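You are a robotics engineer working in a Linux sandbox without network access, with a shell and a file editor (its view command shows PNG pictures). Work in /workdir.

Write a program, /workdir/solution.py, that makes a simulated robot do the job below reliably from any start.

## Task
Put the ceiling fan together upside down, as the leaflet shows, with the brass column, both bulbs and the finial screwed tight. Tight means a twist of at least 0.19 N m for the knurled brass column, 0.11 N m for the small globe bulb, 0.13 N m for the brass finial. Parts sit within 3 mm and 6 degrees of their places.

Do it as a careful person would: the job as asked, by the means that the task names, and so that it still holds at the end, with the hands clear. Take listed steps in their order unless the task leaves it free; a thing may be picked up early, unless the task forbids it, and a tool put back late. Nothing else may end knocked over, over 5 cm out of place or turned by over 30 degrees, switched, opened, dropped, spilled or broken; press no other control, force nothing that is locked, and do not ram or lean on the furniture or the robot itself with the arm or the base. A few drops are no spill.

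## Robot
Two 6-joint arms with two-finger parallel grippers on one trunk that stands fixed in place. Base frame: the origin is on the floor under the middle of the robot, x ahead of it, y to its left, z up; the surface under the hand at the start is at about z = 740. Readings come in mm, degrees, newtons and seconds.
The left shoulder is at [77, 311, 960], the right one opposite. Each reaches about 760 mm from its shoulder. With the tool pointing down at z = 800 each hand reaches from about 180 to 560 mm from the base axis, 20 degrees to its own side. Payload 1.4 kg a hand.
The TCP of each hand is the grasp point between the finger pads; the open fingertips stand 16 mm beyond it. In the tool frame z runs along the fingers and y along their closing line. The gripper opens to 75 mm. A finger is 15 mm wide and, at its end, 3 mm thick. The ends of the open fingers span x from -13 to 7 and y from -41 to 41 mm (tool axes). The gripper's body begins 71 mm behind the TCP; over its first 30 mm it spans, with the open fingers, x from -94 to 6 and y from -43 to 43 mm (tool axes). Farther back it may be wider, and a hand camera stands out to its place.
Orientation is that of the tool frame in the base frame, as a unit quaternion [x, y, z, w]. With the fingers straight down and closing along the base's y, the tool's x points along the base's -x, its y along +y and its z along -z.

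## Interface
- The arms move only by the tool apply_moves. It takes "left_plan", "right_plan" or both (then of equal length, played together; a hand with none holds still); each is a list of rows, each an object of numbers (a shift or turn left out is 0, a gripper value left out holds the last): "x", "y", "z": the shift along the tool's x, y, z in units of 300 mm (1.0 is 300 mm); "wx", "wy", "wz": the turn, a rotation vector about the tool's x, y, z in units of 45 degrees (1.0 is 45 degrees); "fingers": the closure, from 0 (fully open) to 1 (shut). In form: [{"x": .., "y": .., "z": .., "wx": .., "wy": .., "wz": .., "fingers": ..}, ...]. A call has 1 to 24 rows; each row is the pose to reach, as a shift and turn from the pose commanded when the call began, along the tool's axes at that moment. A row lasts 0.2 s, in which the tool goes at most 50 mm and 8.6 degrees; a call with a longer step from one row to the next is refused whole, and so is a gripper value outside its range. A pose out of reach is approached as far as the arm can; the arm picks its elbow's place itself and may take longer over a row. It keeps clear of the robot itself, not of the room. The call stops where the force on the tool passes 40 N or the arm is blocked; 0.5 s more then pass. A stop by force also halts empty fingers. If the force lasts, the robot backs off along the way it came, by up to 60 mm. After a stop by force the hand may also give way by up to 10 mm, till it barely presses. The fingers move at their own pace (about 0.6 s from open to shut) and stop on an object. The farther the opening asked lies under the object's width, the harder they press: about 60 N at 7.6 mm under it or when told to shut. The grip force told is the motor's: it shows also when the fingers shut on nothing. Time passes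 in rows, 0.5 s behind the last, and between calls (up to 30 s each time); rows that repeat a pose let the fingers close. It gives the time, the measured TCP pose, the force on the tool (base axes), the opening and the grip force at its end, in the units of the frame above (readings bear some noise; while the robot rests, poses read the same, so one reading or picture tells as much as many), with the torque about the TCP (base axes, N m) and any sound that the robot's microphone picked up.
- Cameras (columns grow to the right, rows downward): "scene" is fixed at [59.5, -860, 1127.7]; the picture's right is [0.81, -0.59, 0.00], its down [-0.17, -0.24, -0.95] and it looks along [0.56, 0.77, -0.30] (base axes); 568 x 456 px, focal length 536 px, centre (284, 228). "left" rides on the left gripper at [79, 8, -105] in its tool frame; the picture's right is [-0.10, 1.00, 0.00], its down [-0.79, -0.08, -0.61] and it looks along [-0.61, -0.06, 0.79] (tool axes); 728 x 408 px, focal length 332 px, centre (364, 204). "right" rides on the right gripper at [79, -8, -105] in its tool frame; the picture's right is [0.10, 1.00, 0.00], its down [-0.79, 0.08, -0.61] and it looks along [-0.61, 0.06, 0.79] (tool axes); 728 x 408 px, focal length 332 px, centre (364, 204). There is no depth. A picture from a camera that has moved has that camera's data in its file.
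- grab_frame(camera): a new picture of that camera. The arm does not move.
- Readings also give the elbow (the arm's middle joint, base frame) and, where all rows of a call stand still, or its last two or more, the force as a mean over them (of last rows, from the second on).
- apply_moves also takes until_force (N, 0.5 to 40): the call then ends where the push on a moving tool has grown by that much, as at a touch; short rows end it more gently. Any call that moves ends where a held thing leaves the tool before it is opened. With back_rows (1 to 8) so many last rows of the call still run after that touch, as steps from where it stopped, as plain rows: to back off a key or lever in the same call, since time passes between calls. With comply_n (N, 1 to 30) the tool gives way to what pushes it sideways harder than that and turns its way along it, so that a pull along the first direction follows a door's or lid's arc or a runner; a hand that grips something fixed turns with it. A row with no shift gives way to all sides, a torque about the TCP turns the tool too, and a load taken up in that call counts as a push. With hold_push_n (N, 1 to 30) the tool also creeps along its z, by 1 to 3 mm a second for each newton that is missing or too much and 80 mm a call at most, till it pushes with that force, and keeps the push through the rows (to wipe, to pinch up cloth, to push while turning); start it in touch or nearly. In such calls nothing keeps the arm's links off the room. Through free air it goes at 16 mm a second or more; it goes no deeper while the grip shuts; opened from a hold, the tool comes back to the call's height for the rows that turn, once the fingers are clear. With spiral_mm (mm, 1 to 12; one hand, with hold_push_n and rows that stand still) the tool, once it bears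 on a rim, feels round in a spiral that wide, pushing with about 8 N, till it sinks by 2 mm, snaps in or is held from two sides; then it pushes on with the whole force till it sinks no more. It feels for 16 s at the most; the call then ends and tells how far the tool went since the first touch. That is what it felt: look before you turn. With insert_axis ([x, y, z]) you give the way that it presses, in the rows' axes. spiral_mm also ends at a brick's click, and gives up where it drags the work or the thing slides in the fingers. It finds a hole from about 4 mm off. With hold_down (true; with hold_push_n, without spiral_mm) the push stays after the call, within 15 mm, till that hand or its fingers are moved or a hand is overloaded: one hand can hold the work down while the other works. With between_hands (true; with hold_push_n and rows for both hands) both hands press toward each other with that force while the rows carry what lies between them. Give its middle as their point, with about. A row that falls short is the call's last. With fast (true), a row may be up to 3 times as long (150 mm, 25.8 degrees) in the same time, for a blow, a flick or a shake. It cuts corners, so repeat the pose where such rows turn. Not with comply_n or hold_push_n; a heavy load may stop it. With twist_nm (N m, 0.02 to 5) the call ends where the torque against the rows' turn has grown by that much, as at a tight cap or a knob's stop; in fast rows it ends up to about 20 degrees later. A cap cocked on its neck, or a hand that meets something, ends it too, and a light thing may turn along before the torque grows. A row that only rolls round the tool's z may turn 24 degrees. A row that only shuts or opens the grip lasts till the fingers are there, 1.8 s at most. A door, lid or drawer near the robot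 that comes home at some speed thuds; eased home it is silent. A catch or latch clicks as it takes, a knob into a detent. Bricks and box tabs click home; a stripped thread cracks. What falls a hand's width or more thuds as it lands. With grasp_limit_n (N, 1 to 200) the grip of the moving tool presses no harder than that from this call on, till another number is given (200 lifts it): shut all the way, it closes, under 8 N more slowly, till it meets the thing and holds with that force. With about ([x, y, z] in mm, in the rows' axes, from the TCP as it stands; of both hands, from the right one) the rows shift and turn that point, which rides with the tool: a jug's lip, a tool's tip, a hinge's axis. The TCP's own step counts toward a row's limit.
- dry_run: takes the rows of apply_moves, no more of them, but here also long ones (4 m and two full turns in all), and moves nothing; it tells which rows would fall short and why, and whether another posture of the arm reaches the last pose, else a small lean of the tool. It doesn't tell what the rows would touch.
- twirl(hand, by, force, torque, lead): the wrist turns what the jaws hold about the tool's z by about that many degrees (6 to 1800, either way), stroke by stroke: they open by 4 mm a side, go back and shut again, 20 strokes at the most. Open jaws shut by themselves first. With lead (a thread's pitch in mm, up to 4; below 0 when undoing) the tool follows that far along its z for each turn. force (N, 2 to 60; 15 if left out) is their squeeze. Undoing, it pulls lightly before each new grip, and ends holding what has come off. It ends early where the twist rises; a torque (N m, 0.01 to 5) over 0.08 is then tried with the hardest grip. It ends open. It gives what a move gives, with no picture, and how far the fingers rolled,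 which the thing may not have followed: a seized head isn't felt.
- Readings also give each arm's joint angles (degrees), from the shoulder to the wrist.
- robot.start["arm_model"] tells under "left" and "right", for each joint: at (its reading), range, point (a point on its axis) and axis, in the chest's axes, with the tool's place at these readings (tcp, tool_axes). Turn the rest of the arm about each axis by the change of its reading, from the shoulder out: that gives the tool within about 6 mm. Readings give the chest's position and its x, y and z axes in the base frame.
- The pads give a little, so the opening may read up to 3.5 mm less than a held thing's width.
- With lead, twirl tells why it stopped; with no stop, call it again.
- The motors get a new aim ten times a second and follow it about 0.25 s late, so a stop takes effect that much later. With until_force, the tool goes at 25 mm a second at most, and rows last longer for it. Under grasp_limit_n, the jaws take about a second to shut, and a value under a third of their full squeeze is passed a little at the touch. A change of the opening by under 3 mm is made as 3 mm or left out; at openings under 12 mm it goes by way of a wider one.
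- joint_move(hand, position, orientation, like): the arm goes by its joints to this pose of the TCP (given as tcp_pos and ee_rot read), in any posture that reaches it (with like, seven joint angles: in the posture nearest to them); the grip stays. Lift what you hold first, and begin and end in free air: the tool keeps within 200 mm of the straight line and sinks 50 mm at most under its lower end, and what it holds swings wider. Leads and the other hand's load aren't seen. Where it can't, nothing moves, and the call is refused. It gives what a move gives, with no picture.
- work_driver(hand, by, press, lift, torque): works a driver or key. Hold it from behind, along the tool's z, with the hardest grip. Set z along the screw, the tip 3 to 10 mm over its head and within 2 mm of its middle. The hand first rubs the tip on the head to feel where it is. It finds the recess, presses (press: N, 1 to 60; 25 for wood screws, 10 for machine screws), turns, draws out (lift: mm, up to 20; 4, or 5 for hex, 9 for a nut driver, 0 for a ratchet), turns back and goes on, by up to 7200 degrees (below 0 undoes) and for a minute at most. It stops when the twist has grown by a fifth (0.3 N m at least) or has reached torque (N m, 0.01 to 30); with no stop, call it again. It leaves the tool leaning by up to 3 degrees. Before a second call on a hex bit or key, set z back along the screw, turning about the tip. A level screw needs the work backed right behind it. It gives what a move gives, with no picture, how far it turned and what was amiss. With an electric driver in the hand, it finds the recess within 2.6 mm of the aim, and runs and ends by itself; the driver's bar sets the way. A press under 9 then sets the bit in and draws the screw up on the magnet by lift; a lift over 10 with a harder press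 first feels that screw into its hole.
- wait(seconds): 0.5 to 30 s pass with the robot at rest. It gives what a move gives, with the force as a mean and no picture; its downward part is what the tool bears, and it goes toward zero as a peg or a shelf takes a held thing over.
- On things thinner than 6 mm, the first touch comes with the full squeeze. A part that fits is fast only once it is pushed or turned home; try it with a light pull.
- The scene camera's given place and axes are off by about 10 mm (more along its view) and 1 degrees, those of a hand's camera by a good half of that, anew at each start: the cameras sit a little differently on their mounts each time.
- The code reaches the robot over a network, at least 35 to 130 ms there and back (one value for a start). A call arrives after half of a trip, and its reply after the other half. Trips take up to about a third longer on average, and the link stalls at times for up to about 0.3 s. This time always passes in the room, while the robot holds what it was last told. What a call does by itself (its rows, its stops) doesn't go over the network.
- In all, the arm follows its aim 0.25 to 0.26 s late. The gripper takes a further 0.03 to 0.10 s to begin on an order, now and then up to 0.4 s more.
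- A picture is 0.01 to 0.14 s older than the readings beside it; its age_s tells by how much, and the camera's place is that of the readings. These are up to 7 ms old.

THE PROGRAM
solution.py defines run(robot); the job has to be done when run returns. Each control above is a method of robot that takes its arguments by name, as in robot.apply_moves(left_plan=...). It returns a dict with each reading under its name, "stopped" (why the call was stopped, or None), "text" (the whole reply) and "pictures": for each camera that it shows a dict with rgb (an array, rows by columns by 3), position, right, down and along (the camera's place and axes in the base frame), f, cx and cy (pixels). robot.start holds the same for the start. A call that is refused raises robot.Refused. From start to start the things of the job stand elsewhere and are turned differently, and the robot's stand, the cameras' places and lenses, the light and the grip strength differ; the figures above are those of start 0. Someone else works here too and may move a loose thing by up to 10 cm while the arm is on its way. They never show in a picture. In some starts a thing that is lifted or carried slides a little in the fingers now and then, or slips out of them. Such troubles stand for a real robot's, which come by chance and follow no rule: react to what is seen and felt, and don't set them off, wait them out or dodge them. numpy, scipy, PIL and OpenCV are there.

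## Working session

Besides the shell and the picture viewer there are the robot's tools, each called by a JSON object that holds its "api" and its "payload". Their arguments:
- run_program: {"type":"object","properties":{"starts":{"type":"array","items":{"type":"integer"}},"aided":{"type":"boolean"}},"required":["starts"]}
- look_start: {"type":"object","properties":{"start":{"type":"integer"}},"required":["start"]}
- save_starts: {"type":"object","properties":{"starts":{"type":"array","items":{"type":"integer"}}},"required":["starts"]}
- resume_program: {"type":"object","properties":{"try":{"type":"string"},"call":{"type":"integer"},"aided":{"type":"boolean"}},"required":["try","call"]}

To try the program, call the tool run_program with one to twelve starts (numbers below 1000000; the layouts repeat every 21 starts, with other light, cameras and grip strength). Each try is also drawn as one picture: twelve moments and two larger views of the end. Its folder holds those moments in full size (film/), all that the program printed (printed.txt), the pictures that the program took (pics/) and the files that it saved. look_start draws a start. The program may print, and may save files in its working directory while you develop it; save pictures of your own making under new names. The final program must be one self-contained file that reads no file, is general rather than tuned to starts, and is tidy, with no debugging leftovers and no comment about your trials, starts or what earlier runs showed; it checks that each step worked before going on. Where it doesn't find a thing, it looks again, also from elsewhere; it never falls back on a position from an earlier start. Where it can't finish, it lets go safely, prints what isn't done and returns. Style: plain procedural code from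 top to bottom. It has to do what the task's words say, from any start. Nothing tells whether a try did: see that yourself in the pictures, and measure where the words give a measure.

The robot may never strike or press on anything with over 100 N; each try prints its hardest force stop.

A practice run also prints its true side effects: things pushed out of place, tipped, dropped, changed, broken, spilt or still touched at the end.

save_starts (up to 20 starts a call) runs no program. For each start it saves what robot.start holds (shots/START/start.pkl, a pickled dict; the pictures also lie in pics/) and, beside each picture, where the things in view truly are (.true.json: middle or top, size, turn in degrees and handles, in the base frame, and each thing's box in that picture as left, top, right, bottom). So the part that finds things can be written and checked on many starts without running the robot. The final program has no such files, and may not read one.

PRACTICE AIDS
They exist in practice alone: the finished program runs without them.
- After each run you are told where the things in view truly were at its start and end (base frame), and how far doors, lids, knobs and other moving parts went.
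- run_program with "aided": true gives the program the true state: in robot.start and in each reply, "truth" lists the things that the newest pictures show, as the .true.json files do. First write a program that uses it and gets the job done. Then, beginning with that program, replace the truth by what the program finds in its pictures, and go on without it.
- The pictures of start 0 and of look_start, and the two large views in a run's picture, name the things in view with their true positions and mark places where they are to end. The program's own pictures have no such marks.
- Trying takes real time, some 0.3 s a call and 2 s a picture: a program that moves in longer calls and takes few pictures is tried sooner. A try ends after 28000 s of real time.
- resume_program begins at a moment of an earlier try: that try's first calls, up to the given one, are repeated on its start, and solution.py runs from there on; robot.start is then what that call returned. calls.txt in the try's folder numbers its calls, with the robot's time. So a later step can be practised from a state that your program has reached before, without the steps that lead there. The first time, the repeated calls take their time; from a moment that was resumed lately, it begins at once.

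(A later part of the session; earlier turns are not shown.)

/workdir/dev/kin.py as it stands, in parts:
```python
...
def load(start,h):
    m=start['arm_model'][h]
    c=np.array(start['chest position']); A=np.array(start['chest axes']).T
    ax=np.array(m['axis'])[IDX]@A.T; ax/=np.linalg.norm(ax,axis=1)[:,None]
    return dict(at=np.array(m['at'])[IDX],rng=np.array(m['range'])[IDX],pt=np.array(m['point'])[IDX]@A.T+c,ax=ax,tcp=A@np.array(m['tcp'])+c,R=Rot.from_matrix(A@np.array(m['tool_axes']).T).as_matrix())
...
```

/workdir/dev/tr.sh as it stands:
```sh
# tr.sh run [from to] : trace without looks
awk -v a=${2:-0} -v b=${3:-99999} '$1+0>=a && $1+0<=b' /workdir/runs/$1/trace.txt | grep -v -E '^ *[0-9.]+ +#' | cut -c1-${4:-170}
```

```bash
cd /workdir; cat src/b_shapes.py src/d_edges.py src/e_kin.py; ls runs; cat dev/lib.py | head -50
```

```text
# ---------------------------------------------------------------- shapes
# A shape lists what a camera can see of a part: points on its sharp edges
# (place, tangent, both faces' normals, spacing, tone), points on the outline
# of its round bodies, and convex solids that hide what lies behind them.
# The tone is -1 for a body darker than its surroundings, else 0.

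def edge_points(a, b, normal_1, normal_2, step, tone):
    count = max(1, int(length(b - a) / step + 0.37))
    along = ((np.arange(count) + 0.5) / count)[:, None]
    rest = np.r_[unit(b - a), normal_1, normal_2, length(b - a) / count, tone]
    return np.hstack([a + along * (b - a), np.tile(rest, (count, 1))])


def hull_planes(points):
    planes = ConvexHull(points).equations
    return planes[np.sort(np.unique(planes.round(4) + 0.0, axis=0, return_index=True)[1])]


def prism(bottom, top, step=3.0, tone=0, solid=True, sides=True):
    """A body between two polygons, both listed anticlockwise from above."""
    bottom, top = np.asarray(bottom, float), np.asarray(top, float)
    up = unit(np.cross(top - top.mean(0), np.roll(top, -1, 0) - top).sum(0))
    walls = unit(np.cross(np.roll(bottom, -1, 0) - bottom, top - bottom))
    edges = []
    for i, wall in enumerate(walls):
        k = (i + 1) % len(walls)
        edges.append(edge_points(top[i], top[k], wall, up, step, tone))
        edges.append(edge_points(bottom[i], bottom[k], wall, -up, step, tone))
        if sides:
            edges.append(edge_points(bottom[i], top[i], wall, walls[i - 1], step, tone))
    return dict(edges=np.vstack(edges), rounds=[], solids=[np.vstack([bottom, top])] if solid else [])


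def rectangle(x0, x1, half_y, z):
    return np.array([[x0, -half_y, z], [x1, -half_y, z], [x1, half_y, z], [x0, half_y, z]], float)


def block(x0, x1, half_y, z0, z1, **options):
    return prism(rectangle(x0, x1, half_y, z0), rectangle(x0, x1, half_y, z1), **options)


def outline(corners, facing=Z, step=2.5):
    """A closed line on a face, such as the mouth of a hole."""
    pairs = zip(corners, np.roll(corners, -1, 0))
    return dict(edges=np.vstack([edge_points(a, b, facing, facing, step, 0) for a, b in pairs]), rounds=[], solids=[])


def circle(radius, z, normal_1=(0, 1), normal_2=None, step=2.5, tone=0):
    """A round edge; its faces' normals are given as (outward, upward)."""
    count = 4 * max(3, int(1.57 * radius / step + 0.37))
    out = toward(np.arange(count) * 360 / count)
    normals = [out * n[0] + Z * n[1] for n in (normal_1, normal_1 if normal_2 is None else normal_2)]
    rest = np.tile([2 * np.pi * radius / count, tone], (count, 1))
    return dict(edges=np.hstack([out * radius + Z * z, np.cross(Z, out), *normals, rest]), rounds=[], solids=[])


def lathe(profile, sharp=(), step=2.5, tone=0, solid=True):
    """A convex round body from (radius, z) pairs, upward; sharp lists the pairs that are edges."""
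    profile = np.asarray(profile, float)
    runs = np.diff(profile, axis=0)
    normals = np.vstack([[0, -1], unit(runs[:, ::-1] * [1, -1]), [0, 1]])
    rows = []
    for start, run, normal in zip(profile, runs, normals[1:]):
        count = max(1, int(length(run) / step + 0.37))
        rows += [np.r_[start + run * (k + 0.5) / count, normal, length(run) / count, tone] for k in range(count)]
    ring = toward(np.arange(0, 360, 22.5))
    corners = np.vstack([ring * max(r, 0.1) + Z * z for r, z in profile])
    body = dict(edges=np.zeros((0, 14)), rounds=[(np.eye(4), np.array(rows))], solids=[corners] if solid else [])
    return join(body, *[circle(*profile[i], normals[i], normals[i + 1], step, tone) for i in sharp])


def cylinder(radius, z0, z1, **options):
    return lathe([(radius, z0), (radius, z1)], sharp=(0, 1), **options)


def bulk(shape):
    """The shape as an obstacle only, with no lines."""
    return dict(shape, edges=shape["edges"][:0], rounds=[])


def moved(shape, pose):
    edges = shape["edges"].copy()
    edges[:, :12] = rotate(pose, edges[:, :12].reshape(-1, 3)).reshape(-1, 12)
    edges[:, :3] += pose[:3, 3]
    return dict(edges=edges, rounds=[(pose @ at, rows) for at, rows in shape["rounds"]],
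                solids=[apply(pose, corners) for corners in shape["solids"]])


def join(*shapes):
    return dict(edges=np.vstack([s["edges"] for s in shapes]), rounds=sum((s["rounds"] for s in shapes), []),
                solids=sum((s["solids"] for s in shapes), []))


def contour(shape, eye):
    """Points, tangents, outward normals, spacings and tones of the shape's lines, and which ones face the eye."""
    edges = shape["edges"]
    sight = unit(eye - edges[:, :3])
    facing_1, facing_2 = (sight * edges[:, 6:9]).sum(1), (sight * edges[:, 9:12]).sum(1)
    rim = np.minimum(facing_1, facing_2) < 0
    rows = [np.c_[edges[:, :6], edges[:, 6:9] + edges[:, 9:12], edges[:, 12], edges[:, 13] * rim]]
    shown = [np.maximum(facing_1, facing_2) > 0.06]
    for at, profile in shape["rounds"]:
        local = apply(inv(at), eye)
        radius, z, outward, upward = profile[:, :4].T
        cosine = (radius - upward * (local[2] - z) / np.maximum(outward, 1e-3)) / max(np.hypot(*local[:2]), 1e-3)
        for side in (-1, 1):
            angle = np.arctan2(local[1], local[0]) + side * np.arccos(np.clip(cosine, -1, 1))
            out = np.c_[np.cos(angle), np.sin(angle), 0 * angle]
            points = apply(at, out * radius[:, None] + Z * z[:, None])
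            normals = rotate(at, out * outward[:, None] + Z * upward[:, None])
            rows.append(np.c_[points, unit(np.cross(normals, eye - points)), normals, profile[:, 4:]])
            shown.append(np.abs(cosine) < 1)
    for centre, radius in shape.get("balls", ()):
        ray, lean = unit(eye - centre), radius / length(eye - centre)
        first = unit(np.cross(ray, [0.3, 0.5, 0.8]))
        normals = toward(np.arange(0, 360, 10)) @ [first, np.cross(ray, first), ray] * np.sqrt(1 - lean ** 2) + lean * ray
        rows.append(np.c_[centre + radius * normals, unit(np.cross(normals, ray)), normals, np.tile([radius / 6, 0], (36, 1))])
        shown.append(np.ones(36, bool))
    return np.vstack(rows), np.concatenate(shown)


def hulls(shape):
    """The planes, middle and radius of each solid."""
    if "hulls" not in shape:
        shape["hulls"] = [(hull_planes(c), c.mean(0), length(c - c.mean(0)).max()) for c in shape["solids"]]
    return shape["hulls"]


def hidden(points, eye, shape, margin):
    """Which points lie behind the shape's solids, grown by a margin; all in the shape's frame."""
    behind = np.zeros(len(points), bool)
    rays = eye - points
    ways = unit(rays)
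    for planes, middle, radius in hulls(shape):
        offset = middle - eye
        near = np.flatnonzero((offset @ offset - (ways @ offset) ** 2 < (radius + margin) ** 2) & ~behind)
        if len(near):
            depth = margin - points[near] @ planes[:, :3].T - planes[:, 3]
            rate = rays[near] @ planes[:, :3].T
            reach = depth / np.where(np.abs(rate) < 1e-9, 1e-9, rate)
            enter = np.where(rate < 0, reach, 0).max(1)
            leave = np.where(rate >= 0, reach, 1).min(1)
            behind[near] = np.maximum(enter, 0) < np.minimum(leave, 1)
    return behind


def skin(shape, step):
    """Points spread over the faces of the shape's solids."""
    points = []
    for corners in shape["solids"]:
        for a, b, c in corners[ConvexHull(corners).simplices]:
            count = int(2 * max(length(b - a), length(c - a), length(c - b)) / step) + 1
            u, v = np.tril_indices(count + 1)
            points.append(a + np.outer(u, b - a) / count + np.outer(v, c - b) / count)
    points = np.vstack([*shape["solids"], *points])
    return points[np.unique(np.floor(points / step), axis=0, return_index=True)[1]]


# ---------------------------------------------------------------- fitting shapes to pictures
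# Poses here are in the camera's frame. Blinds are the (shape, pose, margin) of what may hide a shape.

BEVEL = 0.9     # how far a seen edge may lie outside or inside the true one


def prepare(picture):
    """Adds what the edge search needs to a camera's picture."""
    smooth = cv2.GaussianBlur(picture["rgb"].astype(np.float32), (0, 0), 0.7)
    channels = cv2.transform(smooth, np.array([[1 / 3, 1 / 3, 1 / 3], [1, -1, 0], [0, 1, -1]]))
    slopes = [cv2.Sobel(channels, cv2.CV_32F, *d, scale=0.125) for d in ((1, 0), (0, 1))]
    return dict(rgb=smooth, floor=1.5 + 0.025 * channels[..., 0], slopes=slopes, f=picture["f"],
                centre=np.array([picture["cx"], picture["cy"]]) - 0.5)


def project(picture, points):
    return points[..., :2] / np.maximum(points[..., 2:], 1.0) * picture["f"] + picture["centre"]


def inside(picture, pixels, border=3):
    height, width = picture["floor"].shape
    return ((pixels > border) & (pixels < [width - 1 - border, height - 1 - border])).all(-1)


def sample(image, pixels):
    pixels = pixels.astype(np.float32)
    return cv2.remap(image, pixels[..., 0], pixels[..., 1], cv2.INTER_LINEAR, borderMode=cv2.BORDER_REPLICATE)


def visible_lines(picture, shape, pose, blinds):
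    """The points on the shape's lines that the picture can show; their tangents keep the shape on one side."""
    rows, shown = contour(shape, inv(pose)[:3, 3])
    points = apply(pose, rows[:, :3])
    keep = np.flatnonzero(shown & (points[:, 2] > 25) & inside(picture, project(picture, points)))
    for other, other_pose, margin in [(shape, pose, -0.4), *blinds]:
        back = inv(other_pose)
        keep = keep[~hidden(apply(back, points[keep]), back[:3, 3], other, margin)]
    rows = rows[keep]
    side = (np.cross(rows[:, 3:6], rows[:, :3] - inv(pose)[:3, 3]) * rows[:, 6:9]).sum(1)
    lines = dict(points=rows[:, :3], tangents=rows[:, 3:6] * np.where(side < 0, -1, 1)[:, None],
                 normals=unit(rows[:, 6:9]), tones=rows[:, 10])
    return dict(lines, weights=np.minimum(1, length(trace(picture, lines, pose)[1]) * rows[:, 9] / 4))


def trace(picture, lines, pose):
    """The pixels of the lines' points, and their outward normals, as long as a millimetre of line."""
    points = apply(pose, lines["points"])
    pixels = project(picture, points)
    along = project(picture, points + rotate(pose, lines["tangents"])) - pixels
    return pixels, along[..., ::-1] * [1, -1]


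def edge_candidates(picture, pixels, normals, tones, reach):
    """Offsets along each normal at which the contrast peaks, and how much each is like such an edge."""
    steps = np.arange(-reach - 1, reach + 1.1, 1.0)
    pixels = pixels[:, None] + steps[:, None] * normals[:, None]
    slope_x, slope_y = (sample(slope, pixels) for slope in picture["slopes"])
    across = slope_x * normals[:, None, :1] + slope_y * normals[:, None, 1:]
    contrast = length(across)
    aligned = contrast ** 2 / ((slope_x ** 2 + slope_y ** 2).sum(2) + 0.3)
    likeness = contrast ** 2 / (contrast ** 2 + sample(picture["floor"], pixels) ** 2) * aligned ** 4
    likeness *= np.where(across[..., 0] * tones[:, None] > 0, 0.15, 1.0)
    before, here, after = contrast[:, :-2], contrast[:, 1:-1], contrast[:, 2:]
    peak = (here > before) & (here >= after)
    offsets = steps[1:-1] + peak * 0.5 * (before - after) / np.minimum(before - 2 * here + after, -1e-6)
    return offsets, peak * likeness[:, 1:-1] * np.sqrt(here / (here.max(1, keepdims=True) + 1e-6))


def edge_distances(picture):
    """For 24 directions, each pixel's distance to an edge that gets lighter that way; then to one of either sense."""
    if "distances" not in picture:
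        slopes = [(slope * (100 / picture["floor"][..., None])).astype(np.int16) for slope in picture["slopes"]]
        rows, columns = np.nonzero(cv2.Canny(*slopes, 60, 110, L2gradient=True))
        slope = np.stack([s[rows, columns] for s in picture["slopes"]], -1)
        strongest = slope[np.arange(len(rows)), length(slope).argmax(1)]
        direction = heading(strongest) + 180 * ((strongest * slope[:, 0]).sum(1) < 0)
        maps = []
        for angle in range(0, 360, 15):
            blank, these = np.ones(picture["floor"].shape, np.uint8), np.abs(wrap(direction - angle)) < 16
            blank[rows[these], columns[these]] = 0
            maps.append(cv2.convertScaleAbs(cv2.distanceTransform(blank, cv2.DIST_L2, 3).clip(0, 60), alpha=4))
        picture["distances"] = np.stack(maps + [np.minimum(maps[k], maps[k - 12]) for k in range(24)])
    return picture["distances"]


def overlap(picture, lines, poses, slack):
    """The share of the lines that lies within about slack pixels of a like edge, for each of the poses."""
    pixels, normals = trace(picture, lines, poses)
    seen = inside(picture, pixels)
    layer = np.round(heading(normals) / 15).astype(int) % 24 + 24 * (lines["tones"] == 0)
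    columns, rows = np.moveaxis(np.round(pixels).astype(int) * seen[..., None], -1, 0)
    closeness = np.exp(-0.5 * (np.arange(256) / 4 / slack) ** 2)[edge_distances(picture)[layer, rows, columns]]
    return np.where(seen, closeness, 0.25) @ lines["weights"] / lines["weights"].sum()


def pixel_rates(picture, lines, pose, middle):
    """How far each line point moves along its normal as the shape is nudged about its middle, and as it swells."""
    pixels, normals = trace(picture, lines, pose)
    probes = [*apply(nudge(0.01 * np.eye(6), middle) @ pose, lines["points"]),
              apply(pose, lines["points"] + 0.01 * lines["normals"])]
    return pixels, unit(normals), 100 * ((project(picture, np.array(probes)) - pixels) * unit(normals)).sum(-1).T


def search(picture, lines, pose, middle, prior, blur):
    """The likeliest nudges of the shape, by drawing from the prior and closing in on the best draws."""
    some = {key: values[::1 + len(values) // 90] for key, values in lines.items()}
    root, dice = np.linalg.cholesky(prior), np.random.default_rng(0)
    parents, scale = np.zeros((1, 6)), 1.3
    while True:
        draws = parents[np.arange(900) % len(parents)] + dice.normal(size=(900, 6)) * scale
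        draws[:len(parents)] = parents
        slack = max(1.3, 0.3 * blur * scale)
        scores = 40 * overlap(picture, some, nudge(draws @ root.T, middle) @ pose, slack) - (draws ** 2).sum(1) / 2
        order = np.argsort(-scores)
        if blur * scale < 2:
            return draws[order[:8]].mean(0) @ root.T
        parents, scale = draws[order[:int(6 + 40 * scale)]], scale * 0.45


def align(picture, shape, pose, middle, prior, blinds):
    """Nudges a shape onto the picture's edges, given the covariance of that nudge.

    Bevels and glints make a part look a little thicker or thinner, so the shape may also swell.
    Returns the nudge, its new covariance, the amount of line in view and the share of it that matches.
    """
    six, swell, firmness = np.zeros(6), 0.0, np.linalg.inv(block_diag(prior, BEVEL ** 2))
    lines = visible_lines(picture, shape, pose, blinds)
    if lines["weights"].sum() < 4:
        return six, prior, 0.0, 0.0
    rates = pixel_rates(picture, lines, pose, middle)[2][:, :6]
    blur = np.sqrt(np.average(((rates @ prior) * rates).sum(1), weights=lines["weights"]))
    if blur > 1.5:
        six = search(picture, lines, pose, middle, prior, blur)
    for stage, width in enumerate((2.0, 1.3, 0.9, 0.7)):
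        now = nudge(six, middle) @ pose
        if stage in (0, 2):
            lines = visible_lines(picture, shape, now, blinds)
        if lines["weights"].sum() < 4:
            return 0 * six, prior, 0.0, 0.0
        pixels, normals, rates = pixel_rates(picture, lines, now, middle + six[:3])
        pixels = pixels + normals * rates[:, 6:] * swell
        offsets, likeness = edge_candidates(picture, pixels, normals, lines["tones"], int(2.5 * width + 1.5))
        step = np.zeros(7)
        for _ in range(5):
            share = likeness * np.exp(-0.5 * ((offsets - (rates @ step)[:, None]) / width) ** 2)
            total = share.sum(1)
            aims = (share * offsets).sum(1) / (total + 1e-9)
            trust = lines["weights"] * total / (total + 0.2) / (0.5 + width ** 2)
            normal = firmness + rates.T @ (rates * trust[:, None])
            step = np.linalg.solve(normal, rates.T @ (aims * trust) - firmness @ np.r_[six, swell])
        six, swell = np.r_[six[:3] + step[:3], turn_of(turn(step[3:6]) @ turn(six[3:]))], swell + step[6]
    return six, np.linalg.inv(normal)[:6, :6], lines["weights"].sum(), np.average(total.clip(0, 1), weights=lines["weights"])


# ---------------------------------------------------------------- the arms' joints
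# Both arms are alike. Each link has an offset and an axis; the fifth angle counts from straight ahead.

HANDS = ("left", "right")
SHOULDERS = dict(left=np.array([60.0, 300, 960]), right=np.array([60.0, -300, 960]))
LINKS = [(0 * X, Z), (20 * X, Y), (264 * Z, Y), (245 * Z - 60 * X, Y), (74.2 * Z, X), (0 * X, Z)]
TOOL = np.array([44, 0, 166.1])
LOWEST, HIGHEST = np.array([-120, -88, 22, -88, -88, -118]), np.array([120, 118, 175, 88, 88, 118])


def link_poses(hand, angles):
    """The poses of the six links and the tool."""
    poses = [shift(SHOULDERS[hand])]
    for k, (offset, axis) in enumerate(LINKS):
        poses.append(poses[-1] @ shift(offset) @ spin(axis, angles[..., k]))
    return np.stack(poses[1:] + [poses[-1] @ shift(TOOL)], -3)


def joint_angles(hand, tool):
    """The angles that give this pose of the tool; out of reach, the elbow comes out straight."""
    wrist = apply(tool, -TOOL) - SHOULDERS[hand]
    swing = heading(wrist)
    axes = spin(Z, -swing) @ tool
    lean = np.arctan2(axes[..., 0, 2], axes[..., 2, 2])
    out = length(wrist[..., :2]) - 20 - 74.2 * np.sin(lean)
    up = wrist[..., 2] - 74.2 * np.cos(lean)
    upper, fore = 264, np.hypot(60, 245)
    elbow = np.arccos(np.clip((out ** 2 + up ** 2 - upper ** 2 - fore ** 2) / (2 * upper * fore), -1, 1))
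    shoulder = np.arctan2(out, up) - np.arctan2(fore * np.sin(elbow), upper + fore * np.cos(elbow))
    elbow = elbow + np.arctan2(60, 245)
    angles = [np.radians(swing), shoulder, elbow, lean - shoulder - elbow,
              -np.arcsin(np.clip(axes[..., 1, 2], -1, 1)), np.arctan2(axes[..., 1, 0], axes[..., 1, 1])]
    return wrap(np.degrees(np.stack(angles, -1)))


def joint_axes(poses):
    return np.stack([rotate(poses[..., k, :, :], axis) for k, (_, axis) in enumerate(LINKS)], -2)


def joint_torques(poses, point, force, moment=0 * Z):
    """What a force (N) at a point and a moment (N m) come to at each joint."""
    levers = (np.asarray(point)[..., None, :] - poses[..., :6, :3, 3]) / 1000
    return (joint_axes(poses) * (np.cross(levers, force) + moment)).sum(-1)
002_start1
004_start0
005_start0
006_start1
006_start2
006_start3
006_start4
007_start7
007_start9
008_start0
009_start7
010_start0
010_start1
010_start2
010_start3
010_start4
011_start1
011_start7
012_start12
012_start15
012_start17
012_start8
013_start0
013_start1
013_start2
013_start3
013_start4
013_start6
014_start21
014_start23
014_start24
014_start25
014_start27
014_start31
014_start35
014_start37
014_start39
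014_start41
015_start12
015_start15
015_start17
016_start43
016_start44
016_start47
016_start48
016_start49
016_start50
016_start51
016_start53
016_start54
016_start55
016_start56
016_start59
import glob,json,pickle,sys,os,time
for _f in sorted(glob.glob('/workdir/src/*.py')): exec(compile(open(_f).read(),_f,'exec'))
np.set_printoptions(precision=2,suppress=True,linewidth=200)
from mont import mont
from util import Log
def rawpic(path):
    j=json.load(open(path[:-4]+'.json')); j['rgb']=cv2.imread(path)[...,::-1]; return j
def loadpic(path):
    j=rawpic(path); p=prepare(j); p['path']=path; p['raw']=j['rgb']; return p
def readlog(d):
    f=open(d+'/log.pkl','rb');o=[]
    while True:
        try:o.append(pickle.load(f))
        except Exception: return o
def shot_truth(k):
    T={}
    for c in ('scene','left','right'):
        for t in json.load(open(f'/workdir/shots/{k}/pics/000_{c}.true.json'))['things']:
            if all(u['centre']!=t['centre'] for u in T.setdefault(t['name'],[])): T[t['name']].append(t)
    return T
def plot(panels,cols=3,W=420,H=300,out='/workdir/v/m.png'):
    """panels: list of (title,[(x,y,bgr,line)])"""
    ims=[]
    for title,series in panels:
        im=np.full((H,W,3),255,np.uint8);xs=np.concatenate([s[0] for s in series]);ys=np.concatenate([s[1] for s in series])
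        lo=np.array([xs.min(),ys.min()]);hi=np.array([xs.max(),ys.max()]);sp=(hi-lo)+1e-9;lo=lo-.05*sp;sp=sp*1.1
        f=lambda x,y:(int((x-lo[0])/sp[0]*(W-1)),int(H-1-(y-lo[1])/sp[1]*(H-1)))
        for a in (0,1):
            st=10**np.floor(np.log10(sp[a]/3));st*=1 if sp[a]/st<9 else 2 if sp[a]/st<18 else 5
            for v in np.arange(np.ceil(lo[a]/st),(lo[a]+sp[a])/st)*st:
                p=f(v,v);c=(150,)*3 if abs(v)<1e-9 else (225,)*3
                cv2.line(im,(p[0],0) if a==0 else (0,p[1]),(p[0],H) if a==0 else (W,p[1]),c);cv2.putText(im,'%g'%round(v,6),(p[0]+2,H-3) if a==0 else (2,p[1]-2),0,.35,(0,0,0))
        for x,y,c,line in series:
            P=[f(a,b) for a,b in zip(x,y)]
            for p in P: cv2.circle(im,p,2,c,-1)
            if line: cv2.polylines(im,[np.array(P)],False,c)
        cv2.putText(im,title,(40,14),0,.5,(0,0,0));cv2.rectangle(im,(0,0),(W-1,H-1),(0,0,0));ims.append(im)
    mont(ims,cols,1,out=out)
COL=[(0,0,255),(255,0,0),(0,160,0),(0,0,0),(200,0,200),(0,160,200)]
def pose_of(r,h):
    T=shift(np.array(r[h+'_tcp_pos']));T[:3,:3]=Rotation.from_quat(r[h+'_ee_rot']).as_matrix();return T
KIND={'ceiling fan motor':'motor','fan paddle':'paddle','hub cover':'cover','lamp pan':'pan','amber lamp shade':'shade','thick black washer':'washer','knurled brass column':'column','small globe bulb':'bulb','brass finial':'finial','tan felt board':'board'}
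def draw(pic,camera,names=None,s=1.5,crop=None,rot=True,label=None):
    im=cv2.resize(np.ascontiguousarray(pic['raw'][...,::-1]),None,fx=s,fy=s,interpolation=cv2.INTER_CUBIC)
    back=inv(pose_of_frame(camera+' camera'))
    for n in (parts() if names is None else names):
        sh,bl=(finger_outline(n,opening_of(n)),[]) if n in HANDS else (SHAPES[kind_of(n)],[(a,back@b,c) for a,b,c in blinds_for(camera,n)])
        T=back@pose_of_frame(n);l=visible_lines(pic,sh,T,bl);px,nn=trace(pic,l,T)
        for p,d,t in zip(px,unit(nn),l['tones']):
            f=lambda p:tuple(int(v) for v in ((p+0.5)*s-0.5)*16)
```

```bash
cd /workdir; for r in 55 49 51; do echo == $r; grep -n "CHECKPOINT" runs/016_start$r/trace.txt | cut -c1-120; done; bash dev/tr.sh 016_start51 380 900 200 | tail -70
```

```text
== 55
10:  34.8 CHECKPOINT put_column call 18 cpu 13 real 105
44:  83.1 CHECKPOINT scr_column call 54 cpu 17 real 374
130: 272.7 CHECKPOINT put_finial call 150 cpu 24 real 1756
== 49
10:  34.6 CHECKPOINT put_column call 18 cpu 11 real 99
45:  82.5 CHECKPOINT scr_column call 55 cpu 15 real 326
129: 257.7 CHECKPOINT put_finial call 147 cpu 21 real 1638
== 51
10:  33.1 CHECKPOINT put_column call 18 cpu 10 real 93
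44:  79.5 CHECKPOINT scr_column call 52 cpu 13 real 327
133: 244.2 CHECKPOINT put_finial call 140 cpu 19 real 1467
219: 357.8 CHECKPOINT scr_finial call 220 cpu 28 real 2160
 380.3  = roll [-0.1 0.3 6.3 -0.2 -0.4 0] F[-0.6 0.1 -0.5] M[-0.02 -0.09 0.02] o28.2 g0
 390.8  = roll [-0.2 0.3 2.6 -0.2 -0.4 0] F[0.5 -1.2 -1.3] M[-0.04 -0.04 0] o28.2 g0
 393.7  = close_on F[1 -0.6 -0.1] M[0 0.02 -0.02] o23.8 g17 [4.7 0 12.4 -75.6 -98.5 44.9] motor[565 -50 835] y-90 t0 finial[565 -50 1019] y47 t0
 395.3  = swing -1 yaw -41.8 [-0.2 0.3 2 -0.3 -0.4 0] F[1.7 -1.4 0.7] M[-0.05 0.06 0.05] o23.8 g18
 395.3    twist 0.06 went -0.6 motor[565 -50 835] y-90 t0 finial[565 -50 1019] y47 t0
 397.1  = swing -1 yaw -42.7 [-0.2 0.3 2 -0.3 -0.4 0] F[2.7 -2.5 0] M[-0.06 0.1 0.04] o23.8 g18
 397.1    twist 0.12 went -0.8 motor[565 -50 835] y-90 t0 finial[565 -50 1019] y46 t0
 398.9  = swing -1 yaw -43.3 [-0.2 0.3 2 -0.4 -0.4 0] F[2.2 -1.5 0] M[-0.03 0.14 -0.02] o23.8 g18
 398.9    twist 0.18 went -0.7 motor[565 -50 835] y-90 t0 finial[565 -50 1019] y45 t0
 400.7  = swing -1 yaw -44.3 [-0.2 0.3 2 -0.4 -0.5 0] F[2.9 -2.4 -0.7] M[-0.07 0.21 0.05] o23.8 g18
 400.7    twist 0.24 went -0.9 motor[565 -50 835] y-90 t0 finial[564 -50 1019] y44 t0
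 402.6  = swing -1 yaw -45.7 [-0.2 0.3 2 -0.5 -0.5 0] F[1.1 1.1 0.4] M[-0.08 0.13 0.01] o23.8 g18
 402.6    twist 0.3 went -1.4 motor[565 -50 835] y-90 t0 finial[565 -50 1019] y43 t0
 404.4  = swing -1 yaw -47.2 [-0.2 0.2 2.1 -0.5 -0.5 0] F[1.8 -0.7 -0.7] M[-0.08 0.13 0.03] o23.8 g18
 404.4    twist 0.3 went -1.5 motor[565 -50 835] y-90 t0 finial[565 -50 1019] y41 t0
 406.2  = swing -1 yaw -48.4 [-0.2 0.2 2.1 -0.5 -0.5 0] F[1 0 -0.5] M[-0.02 0.18 0.05] o23.8 g18
 406.2    twist 0.3 went -1.3 motor[565 -50 835] y-90 t0 finial[565 -50 1019] y40 t0
 408.0  = swing -1 yaw -49.8 [-0.3 0.2 2.1 -0.5 -0.5 0] F[-0.1 0.5 0.3] M[-0.1 0.07 0.05] o23.8 g18
 408.0    twist 0.3 went -1.4 motor[565 -50 835] y-90 t0 finial[565 -50 1019] y39 t0
 409.8  = swing -1 yaw -51.1 [-0.3 0.3 2.1 -0.5 -0.6 0] F[1.3 0.6 -0.2] M[-0.06 0.13 0.02] o23.8 g18
 409.8    twist 0.3 went -1.3 motor[565 -50 835] y-90 t0 finial[565 -50 1019] y38 t0
 411.6  = swing -1 yaw -52.5 [-0.3 0.3 2.1 -0.6 -0.6 0] F[1.7 0.7 0.5] M[-0.03 0.16 0.03] o23.8 g18
 411.6    twist 0.3 went -1.4 motor[565 -50 835] y-90 t0 finial[565 -50 1019] y36 t0
 413.5  = swing -1 yaw -53.9 [-0.3 0.3 2.1 -0.6 -0.6 0] F[-0.5 0.4 0] M[-0.03 0.14 -0.01] o23.8 g18
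 413.5    twist 0.3 went -1.4 motor[565 -50 835] y-90 t0 finial[565 -50 1019] y35 t0
 415.3  = swing -1 yaw -55.3 [-0.3 0.3 2.1 -0.6 -0.6 0] F[1 0.9 -0.2] M[-0.09 0.15 0.02] o23.8 g17
 415.3    twist 0.3 went -1.4 motor[565 -50 835] y-90 t0 finial[565 -50 1019] y34 t0
 417.8  = close_on F[1.5 -0.5 0.3] M[-0.07 0.13 -0.02] o23.5 g48 [4.4 -0.1 12.4 -87.7 -88.7 53.1] motor[565 -50 835] y-90 t0 finial[565 -50 1019] y34 t0
 419.5  = swing -1 yaw -56.1 [-0.3 0.3 2.1 -0.6 -0.6 0] F[-0.8 0.6 0.1] M[0 0.11 0.04] o23.5 g48
 419.5    twist 0.24 went -1.0 motor[565 -50 835] y-90 t0 finial[565 -50 1019] y33 t0
 421.3  = swing -1 yaw -57.2 [-0.2 0.3 2.1 -0.6 -0.6 0] F[-0.4 -0.1 0.1] M[-0.07 0.26 0.06] o23.5 g48
 421.3    twist 0.32 went -1.1 motor[565 -50 835] y-90 t0 finial[564 -50 1019] y32 t0
 423.1  = swing -1 yaw -58.7 [-0.2 0.2 2.1 -0.7 -0.6 0] F[1.6 -0.6 0.6] M[-0.02 0.27 0.03] o23.5 g48
 423.1    twist 0.4 went -1.5 motor[565 -50 835] y-90 t0 finial[564 -50 1019] y30 t0
 425.0  = swing -1 yaw -60.2 [-0.2 0.2 2.1 -0.7 -0.6 0] F[0.7 0 0] M[-0.03 0.17 0] o23.5 g48
 425.0    twist 0.4 went -1.5 motor[565 -50 835] y-90 t0 finial[564 -50 1019] y29 t0
 426.8  = swing -1 yaw -61.8 [-0.2 0.2 2.1 -0.7 -0.5 0] F[0.6 0.2 0.6] M[-0.02 0.1 0.05] o23.5 g48
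 426.8    twist 0.4 went -1.6 motor[565 -50 835] y-90 t0 finial[565 -50 1019] y27 t0
 428.7  = swing -1 yaw -63.2 [-0.2 0.2 2.1 -0.7 -0.5 0] F[0.9 0.3 -0.1] M[-0.1 0.15 0.04] o23.5 g48
 428.7    twist 0.4 went -1.3 motor[565 -50 835] y-90 t0 finial[564 -50 1019] y26 t0
 430.4  = swing -1 yaw -64.3 [-0.2 0.2 2.1 -0.7 -0.5 0] F[0.8 0.4 -0.5] M[-0.13 0.36 0.06] o23.5 g48
 430.4    twist 0.4 went -1.1 motor[565 -50 835] y-90 t0 finial[564 -50 1019] y25 t0
 432.1  = swing -1 yaw -66.0 [-0.2 0.3 2.1 -0.7 -0.5 0] F[0.4 -0.1 -0.1] M[-0.04 0.28 0.03] o23.5 g48
 432.1    twist 0.5 went -1.7 motor[565 -50 835] y-90 t0 finial[564 -50 1019] y24 t0
 433.8  = swing -1 yaw -67.7 [-0.2 0.3 2.1 -0.8 -0.5 0] F[1.7 0.2 -0.1] M[-0.06 0.21 0] o23.5 g48
 433.8    twist 0.5 went -1.8 motor[565 -50 835] y-90 t0 finial[564 -50 1019] y22 t0
 435.5  = swing -1 yaw -69.2 [-0.2 0.3 2.1 -0.8 -0.5 0] F[2.8 -0.5 0.2] M[-0.06 0.29 0.02] o23.5 g48
 435.5    twist 0.5 went -1.5 motor[565 -50 835] y-90 t0 finial[564 -50 1019] y21 t0
 437.2  = swing -1 yaw -70.6 [-0.2 0.3 2.1 -0.8 -0.4 0] F[1.8 0.1 -1] M[-0.01 0.38 0.04] o23.5 g48
 437.2    twist 0.5 went -1.4 motor[565 -50 835] y-90 t0 finial[564 -50 1019] y19 t0
 438.9  = swing -1 yaw -71.6 [-0.2 0.3 2.1 -0.7 -0.4 0] F[2.1 -0.4 0.6] M[0 0.34 0.05] o23.5 g48
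 438.9    twist 0.5 went -1.1 motor[565 -50 835] y-90 t0 finial[564 -50 1019] y18 t0
 440.6  = swing -1 yaw -73.3 [-0.2 0.3 2.1 -0.7 -0.4 0] F[1.4 -0.1 1.1] M[-0.09 0.22 0.05] o23.5 g48
 440.6    twist 0.6 went -1.7 motor[565 -50 835] y-90 t0 finial[564 -50 1019] y17 t0
 442.3  = swing -1 yaw -74.6 [-0.2 0.3 2.1 -0.7 -0.4 0] F[2.5 -0.5 0.4] M[0 0.29 0.09] o23.5 g48
 442.3    twist 0.6 went -1.3 motor[564 -50 835] y-90 t0 finial[564 -50 1019] y16 t0
 444.0  = swing -1 yaw -75.8 [-0.2 0.3 2.1 -0.7 -0.4 0] F[1.6 0.6 0.7] M[-0.06 0.25 0.06] o23.5 g48
 444.0    twist 0.6 went -1.2 motor[564 -50 835] y-90 t0 finial[564 -50 1019] y15 t0
 445.7  = swing -1 yaw -77.0 [-0.2 0.3 2.1 -0.7 -0.4 0] F[1.8 -0.6 -0.1] M[-0.09 0.26 0.1] o23.5 g48
 445.7    twist 0.6 went -1.2 motor[564 -50 835] y-90 t0 finial[564 -50 1019] y14 t0
 463.5  = roll [-0.2 0.3 2.1 -0.7 -0.4 0] F[1.9 -1.1 -0.1] M[0 -0.03 -0.03] o28.2 g0
 473.9  = roll [-0.2 0.3 1.3 -0.7 -0.4 0] F[-0.1 0.1 0.2] M[-0.02 -0.04 -0.03] o28.2 g0
 479.6 TIME UP
 479.6 END ['column'] cpu 35 real 3320
```

```bash
cd /workdir; python - <<'E'
import json
for k in range(0,21):
    T=[]
    for c in ('scene','left','right'):
        J=json.load(open(f'shots/{k}/pics/000_{c}.true.json'))
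        if k==0 and c=='scene': print(J.keys()); print(json.dumps(J)[:1500])
        T+= [(t['name'],t['centre'],t['size'],t['tilt']) for t in J['things'] if 'finial' in t['name'] or 'washer' in t['name']]
    print(k,sorted(set(map(str,T))))
E
for r in 49 55; do bash dev/tr.sh 016_start$r 255 900 200 | grep -v twist | grep -v "swing -1" | grep -v settle| tail -32; done
```

```text
dict_keys(['time_s', 'things'])
{"time_s": 0.0, "things": [{"name": "ceiling fan motor", "centre": [565.0, 0.0, 835.0], "size": [172.0, 172.0, 172.0], "yaw": -90.0, "tilt": 0, "foot_top_z": [749.0, 921.0], "box": [197, 182, 287, 283]}, {"name": "fan paddle", "centre": [498.0, 521.0, 754.0], "size": [267.0, 89.0, 36.0], "yaw": -35.0, "tilt": 11, "foot_top_z": [724.0, 785.0], "box": [65, 208, 169, 222]}, {"name": "fan paddle", "centre": [507.0, 325.0, 764.0], "size": [267.0, 89.0, 36.0], "yaw": 0.0, "tilt": 3, "foot_top_z": [739.0, 788.0], "box": [90, 215, 203, 239]}, {"name": "fan paddle", "centre": [507.0, -325.0, 764.0], "size": [267.0, 89.0, 36.0], "yaw": 0.0, "tilt": 3, "foot_top_z": [739.0, 788.0], "box": [243, 302, 405, 363]}, {"name": "fan paddle", "centre": [507.0, -450.0, 764.0], "size": [267.0, 89.0, 36.0], "yaw": 0.0, "tilt": 3, "foot_top_z": [739.0, 788.0], "box": [303, 333, 478, 413]}, {"name": "hub cover", "centre": [565.0, 185.0, 766.0], "size": [136.0, 136.0, 34.0], "yaw": -90.0, "tilt": 0, "foot_top_z": [749.0, 783.0], "box": [168, 227, 206, 256]}, {"name": "lamp pan", "centre": [740.0, 390.0, 762.0], "size": [168.0, 168.0, 26.0], "yaw": -90.0, "tilt": 0, "foot_top_z": [749.0, 775.0], "box": [191, 200, 254, 222]}, {"name": "amber lamp shade", "centre": [763.0, -429.0, 801.0], "size": [156.0, 152.0, 104.0], "yaw": -96.0, "tilt": 0, "foot_top_z": [749.0, 853.0], "box": [447, 255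, 561, 349]}, {"name": "thick black washer", "centre": [336.0, 172.0, 752.0], "size": [34.0, 34.0, 9.0], "yaw": 125.0
0 ["('brass finial', [355.0, -89.0, 761.0], [24.0, 24.0, 29.0], 90)", "('thick black washer', [336.0, 172.0, 752.0], [34.0, 34.0, 9.0], 29)"]
1 ["('brass finial', [431.0, -178.0, 761.0], [24.0, 24.0, 29.0], 90)", "('thick black washer', [419.0, -101.0, 753.0], [34.0, 34.0, 9.0], 0)"]
2 ["('brass finial', [539.0, -167.0, 761.0], [24.0, 24.0, 29.0], 90)", "('thick black washer', [345.0, -117.0, 753.0], [34.0, 34.0, 9.0], 0)"]
3 ["('brass finial', [521.0, -272.0, 761.0], [24.0, 24.0, 29.0], 90)", "('thick black washer', [361.0, -54.0, 753.0], [34.0, 34.0, 9.0], 0)"]
4 ["('brass finial', [358.0, -269.0, 761.0], [24.0, 24.0, 29.0], 90)", "('thick black washer', [429.0, 64.0, 753.0], [34.0, 34.0, 9.0], 0)"]
5 ["('brass finial', [483.0, -261.0, 761.0], [24.0, 24.0, 29.0], 90)", "('thick black washer', [354.0, 64.0, 753.0], [34.0, 34.0, 9.0], 0)"]
6 ["('brass finial', [328.0, -188.0, 761.0], [24.0, 24.0, 29.0], 90)", "('thick black washer', [324.0, -42.0, 753.0], [34.0, 34.0, 9.0], 0)"]
7 ["('brass finial', [493.0, -292.0, 761.0], [24.0, 24.0, 29.0], 90)", "('thick black washer', [347.0, 53.0, 753.0], [34.0, 34.0, 9.0], 0)"]
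8 ["('brass finial', [428.0, -136.0, 761.0], [24.0, 24.0, 29.0], 90)", "('thick black washer', [359.0, 109.0, 753.0], [34.0, 34.0, 9.0], 0)"]
9 ["('brass finial', [363.0, -205.0, 761.0], [24.0, 24.0, 29.0], 90)", "('thick black washer', [343.0, -78.0, 753.0], [34.0, 34.0, 9.0], 0)"]
10 ["('brass finial', [380.0, -137.0, 761.0], [24.0, 24.0, 29.0], 90)", "('thick black washer', [357.0, 146.0, 753.0], [34.0, 34.0, 9.0], 0)"]
11 ["('brass finial', [355.0, -246.0, 761.0], [24.0, 24.0, 29.0], 90)", "('thick black washer', [439.0, -60.0, 753.0], [34.0, 34.0, 9.0], 0)"]
12 ["('brass finial', [492.0, -115.0, 761.0], [24.0, 24.0, 29.0], 90)", "('thick black washer', [332.0, -42.0, 753.0], [34.0, 34.0, 9.0], 0)"]
13 ["('brass finial', [448.0, -282.0, 761.0], [24.0, 24.0, 29.0], 90)", "('thick black washer', [397.0, 56.0, 753.0], [34.0, 34.0, 9.0], 0)"]
14 ["('brass finial', [469.0, -291.0, 761.0], [24.0, 24.0, 29.0], 90)", "('thick black washer', [377.0, 119.0, 753.0], [34.0, 34.0, 9.0], 0)"]
15 ["('brass finial', [341.0, -135.0, 761.0], [24.0, 24.0, 29.0], 90)", "('thick black washer', [360.0, -54.0, 753.0], [34.0, 34.0, 9.0], 0)"]
16 ["('brass finial', [408.0, -229.0, 761.0], [24.0, 24.0, 29.0], 90)", "('thick black washer', [404.0, 156.0, 753.0], [34.0, 34.0, 9.0], 0)"]
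17 ["('brass finial', [332.0, -121.0, 761.0], [24.0, 24.0, 29.0], 90)", "('thick black washer', [312.0, -26.0, 753.0], [34.0, 34.0, 9.0], 0)"]
18 ["('brass finial', [502.0, -237.0, 761.0], [24.0, 24.0, 29.0], 90)", "('thick black washer', [338.0, 86.0, 753.0], [34.0, 34.0, 9.0], 32)"]
19 ["('brass finial', [427.0, -273.0, 761.0], [24.0, 24.0, 29.0], 90)", "('thick black washer', [391.0, 160.0, 753.0], [34.0, 34.0, 9.0], 0)"]
20 ["('brass finial', [328.0, -235.0, 761.0], [24.0, 24.0, 29.0], 90)", "('thick black washer', [294.0, 115.0, 753.0], [34.0, 34.0, 9.0], 0)"]
 372.9 > put_in finial
 550.5  FAILED in put_in : the finial is nowhere to be seen
 550.5 > clear_hands 
 555.8 > put_in finial
 737.9  FAILED in put_in : the finial is nowhere to be seen
 737.9 > clear_hands 
 743.4 > put_in finial
 818.0  = best_fitting_grasp 0.00 None 
 818.0  = plan_move finial None -> 
 818.0  FAILED in put_in : the finial is out of reach
 818.0 > clear_hands 
 822.4 > put_in finial
 822.4  = best_fitting_grasp 0.00 None 
 822.4  = plan_move finial None -> 
 822.4  FAILED in put_in : the finial is out of reach
 822.4 > clear_hands 
 825.0 > put_in finial
 825.0  = best_fitting_grasp 0.00 None 
 825.0  = plan_move finial None -> 
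 825.0  FAILED in put_in : the finial is out of reach
 825.0 > clear_hands 
 825.0 > put_in finial
 825.0  = best_fitting_grasp 0.00 None 
 825.0  = plan_move finial None -> 
 825.0  FAILED in put_in : the finial is out of reach
 825.0 > clear_hands 
 825.0 > put_in finial
 825.0  = best_fitting_grasp 0.00 None 
 825.0  = plan_move finial None -> 
 825.0  FAILED in put_in : the finial is out of reach
 825.0 CRASH Traceback (most recent call last):
 825.0 END ['column'] cpu 84 real 3301
 272.7 CHECKPOINT put_finial call 150 cpu 24 real 1756
 272.7 > put_in finial
 272.7  = best_fitting_grasp 0.05 right [438 -281 771 -125 -118 -24]
 272.7  > take right finial [-9 0 13 0 106 0]
 288.8   = close_on F[-0.9 0.1 0.3] M[-0.01 0.01 -0.02] o23.0 g37 [9.7 0.1 13.4 0.4 -105.7 0.4] motor[563 -52 835] y-93 t0 finial[448 -282 761] y177 t90
 302.2  > enter right finial
 304.4   = look_twice [0.2 -1.3 26.5 0.6 -1.7 0] F[-1.2 -1.5 -1.6] M[-0.02 0.01 -0.04] o23.0 g37
 307.3   = look_twice [-1.6 -0.9 16.3 0.1 -0.3 0] F[-0.8 0 -1.1] M[0.02 -0.01 -0.03] o23.0 g37
 312.6   = line_up [-0.3 0.1 18.9 0.5 -0.9 0] F[-1.1 0.2 -0.7] M[0.02 0 0.03] o23.0 g37
 314.8   = sink [0.8 0.6 8.8 0 0 0] F[-1.2 -0.2 0] M[0.04 -0.01 0] o23.0 g38
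 314.8   = look_twice [0.6 0.4 8.8 0 0.1 0] F[-1.2 -0.2 0] M[0.04 -0.01 0] o23.0 g38
 317.1  = sink [0.6 0.4 11.2 0.1 -0.1 0] F[0.5 0.4 -0.4] M[-0.01 0.01 -0.01] o23.0 g38
 319.0  = start_thread [0.4 -0.2 10.4 0.1 0 0] F[0 -0.2 0] M[0.01 0.03 0.03] o23.0 g37
 320.0  SOUND heard: thud
 322.6  = forget finial
 322.6  FAILED in let_go : the finial has not stayed in its seat
 322.6 > clear_hands 
 330.8 > put_in finial
 509.6  FAILED in put_in : the finial is nowhere to be seen
 509.6 > clear_hands 
 513.8 > put_in finial
 699.4  FAILED in put_in : the finial is nowhere to be seen
 699.4 > clear_hands 
 703.9 > put_in finial
 819.6 TIME UP
 819.6 END ['column'] cpu 84 real 3305
```

```bash
cd /workdir; bash dev/tr.sh 016_start51 240 392 200 | grep -v settle; grep -n "finial" runs/016_start51/trace.txt | sed -n '/ 3[5-9][0-9]\.[0-9] \| 4[5-7][0-9]\.[0-9] /p' | grep '#' | cut -c1-160
```

```text
 244.2 CHECKPOINT put_finial call 140 cpu 19 real 1467
 244.2 > put_in finial
 244.2  = best_fitting_grasp 0.55 right [368 -206 772 -53 -152 -15]
 244.2  > take right finial [-9 0 13 0 112 0]
 258.8   = close_on F[-0.5 0 -0.1] M[0.04 -0.03 -0.02] o22.8 g39 [9.2 0 12.8 -0.2 -111.7 0.1] motor[565 -50 835] y-90 t0 finial[363 -205 761] y51 t90
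 271.8  > enter right finial
 274.2   = look_twice [2.2 0.3 26.1 0.5 -1.9 0] F[0.9 0.2 0.3] M[-0.02 0.01 -0.03] o22.8 g38
 277.3   = look_twice [0 -1 16.7 0 -0.5 0] F[0.3 0.3 -0.6] M[-0.01 0.02 0] o22.8 g39
 280.2   = line_up [-0.3 -0.1 16.9 0.2 -0.5 0] F[0.3 -0.3 -0.6] M[0.03 -0.01 0.02] o22.8 g39
 282.4   = sink [0.3 0.1 10.4 -0.1 0.2 0] F[-1.2 -0.9 -0.9] M[0 -0.01 0] o22.8 g39
 287.1   = rub [0.5 -0.3 10 -0.2 0.2 0] F[-2.1 -1 0.8] M[0 0.03 -0.03] o22.8 g39
 287.1   = look_twice [0.6 0.1 10.3 -0.2 0.1 0] F[-2.1 -1 0.8] M[0 0.03 -0.03] o22.8 g39
 291.1   = look_twice [1 -0.3 27.9 0.5 -1.8 0] F[0.2 -0.4 -1] M[0.01 0.01 0] o22.8 g38
 294.1   = look_twice [-1.1 -1.8 15.2 0.1 -0.4 0] F[0.6 0.3 -1.1] M[-0.01 0.03 0.02] o22.8 g39
 297.0   = line_up [-0.4 0.1 17.7 0.5 -0.9 0] F[-1.2 -0.2 -0.4] M[0.04 -0.02 0] o22.8 g39
 299.1   = sink [0.3 0.7 10.7 0.2 -0.2 0] F[-1.1 -1.8 0.4] M[0.04 -0.01 0] o22.8 g39
 303.9   = rub [0.4 0.3 10.3 0.2 -0.2 0] F[-1.4 -1 1.4] M[-0.03 -0.01 0.01] o22.8 g39
 303.9   = look_twice [0.6 0.2 10.5 0.2 -0.3 0] F[-1.4 -1 1.4] M[-0.03 -0.01 0.01] o22.8 g39
 307.9   = look_twice [0.9 0.6 28.8 0.8 -2 0] F[0.5 0.3 -1.4] M[0 0 0.01] o22.8 g39
 311.0   = look_twice [-0.7 0.2 18.3 0.2 -0.7 0] F[0.2 0.3 -0.3] M[-0.01 0.03 0.03] o22.8 g39
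 311.0   = line_up [-0.7 0.2 18.3 0.2 -0.7 0] F[0.2 0.3 -0.3] M[-0.01 0.03 0.03] o22.8 g39
 313.6   = sink [0.2 0.9 10.7 -0.1 0 0] F[-1.1 -0.7 -1.5] M[0.01 -0.01 0] o22.8 g39
 318.4   = rub [1.4 1.1 10.3 0 -0.2 0] F[-0.1 -1.2 -1] M[-0.01 -0.02 -0.02] o22.8 g39
 318.4   = look_twice [2.1 0.2 11.1 0 -0.3 0] F[-0.1 -1.2 -1] M[-0.01 -0.02 -0.02] o22.8 g39
 322.4   = look_twice [0.5 -0.1 27.3 0.5 -1.9 0] F[-0.3 0.2 -1.1] M[0 -0.04 0.02] o22.8 g39
 325.4   = look_twice [-0.3 -0.7 18.5 0.4 -0.6 0] F[-1.1 -0.2 -0.7] M[-0.01 0.01 0.01] o22.8 g39
 325.4   = line_up [-0.3 -0.7 18.5 0.4 -0.6 0] F[-1.1 -0.2 -0.7] M[-0.01 0.01 0.01] o22.8 g39
 328.0   = sink [0.6 0 10.8 0.1 0.1 0] F[-1.5 -0.4 0.3] M[-0.02 0 0] o22.8 g39
 332.8   = rub [0.6 0.1 10.6 0.1 0.1 0] F[-2 -0.9 1.4] M[0.01 0 -0.01] o22.8 g39
 332.8   = look_twice [0.8 -0.2 10.8 0.2 0 0] F[-2 -0.9 1.4] M[0.01 0 -0.01] o22.8 g39
 336.8   = look_twice [3.4 -0.6 29.8 0.7 -2.4 0] F[-0.3 1.1 -1.6] M[-0.01 0.03 -0.03] o22.8 g39
 339.9   = look_twice [-1.2 -1 17.2 0.1 -0.7 0] F[0 0.2 -1] M[0.01 -0.02 0.02] o22.8 g39
 342.8   = line_up [-0.8 -0.3 19 0.3 -1.1 0] F[0.4 -0.3 -1.1] M[0.04 -0.03 0.02] o22.8 g40
 345.0   = sink [0 0.5 10.4 -0.1 -0.3 0] F[-1.8 -0.8 -0.2] M[-0.04 0 0.02] o22.8 g39
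 349.8   = rub [-0.4 0 7.3 -0.3 0.2 0] F[-1.5 -1.2 0.8] M[-0.1 -0.01 0.01] o22.8 g38
 349.8   = look_twice [-0.6 0.1 6.2 -0.3 0.2 0] F[-1.5 -1.2 0.8] M[-0.1 -0.01 0.01] o22.8 g38
 352.4  = sink [-0.9 0.2 7.3 -0.3 0 0] F[1.4 0.8 -1] M[0.01 -0.06 0.03] o22.8 g38
 354.2  = start_thread [-0.5 -0.3 6.9 -0.2 -0.1 0] F[1.2 0.4 -0.5] M[-0.03 0.02 0.02] o22.8 g38
 357.8  = let_go [-0.1 0.3 6.6 0.1 -0.3 0] F[0.8 0.1 0.7] M[-0.04 0.03 0.02] o35.7 g0 motor[565 -50 835] y-90 t0 finial[565 -50 1020] y172 t0
 357.8 CHECKPOINT scr_finial call 220 cpu 28 real 2160
 357.8 > screw_tight finial
 357.8  = best_turning_grasp left pitch 62 [-33 35 69 15 8 4]
 380.3  = roll [-0.1 0.3 6.3 -0.2 -0.4 0] F[-0.6 0.1 -0.5] M[-0.02 -0.09 0.02] o28.2 g0
 390.8  = roll [-0.2 0.3 2.6 -0.2 -0.4 0] F[0.5 -1.2 -1.3] M[-0.04 -0.04 0] o28.2 g0
214: 352.4  #94 R finial 42/0.48; column 62/0.36
216: 355.2  #95 R column 61/0.47; finial 51/0.50
217: 357.8  #96 R finial 34/0.61
222: 364.6  #97 L shade 36/0.58[2 -0.7 0.2]; column 16/0.61; finial 35/0.51[0 -1.8 -0.3]
223: 367.0  #98 L column 60/0.61[-0.3 1.6 1.3]; finial 34/0.07
224: 369.0  #99 L column 68/0.64[0.7 0.4 0.3]; finial 34/0.18
226: 380.3  #100 L column 62/0.65; finial 32/0.56[-0.3 -1.6 -0.3]
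228: 390.8  #101 L column 68/0.72; finial 34/0.52[0.1 1.4 0.3]
231: 395.3  #102 L board 10/0.46; column 71/0.71; finial 30/0.44
234: 397.1  #103 L board 10/0.45; column 71/0.72; finial 37/0.45
237: 398.9  #104 L board 10/0.44; column 71/0.74; finial 37/0.47
315: 452.2  #130 L column 70/0.69[0.8 0.6 0.4]; finial 51/0.55
317: 463.5  #131 L column 68/0.73; finial 43/0.50[0.1 1.2 0.3]
319: 473.9  #132 L column 69/0.72; finial 51/0.48
```

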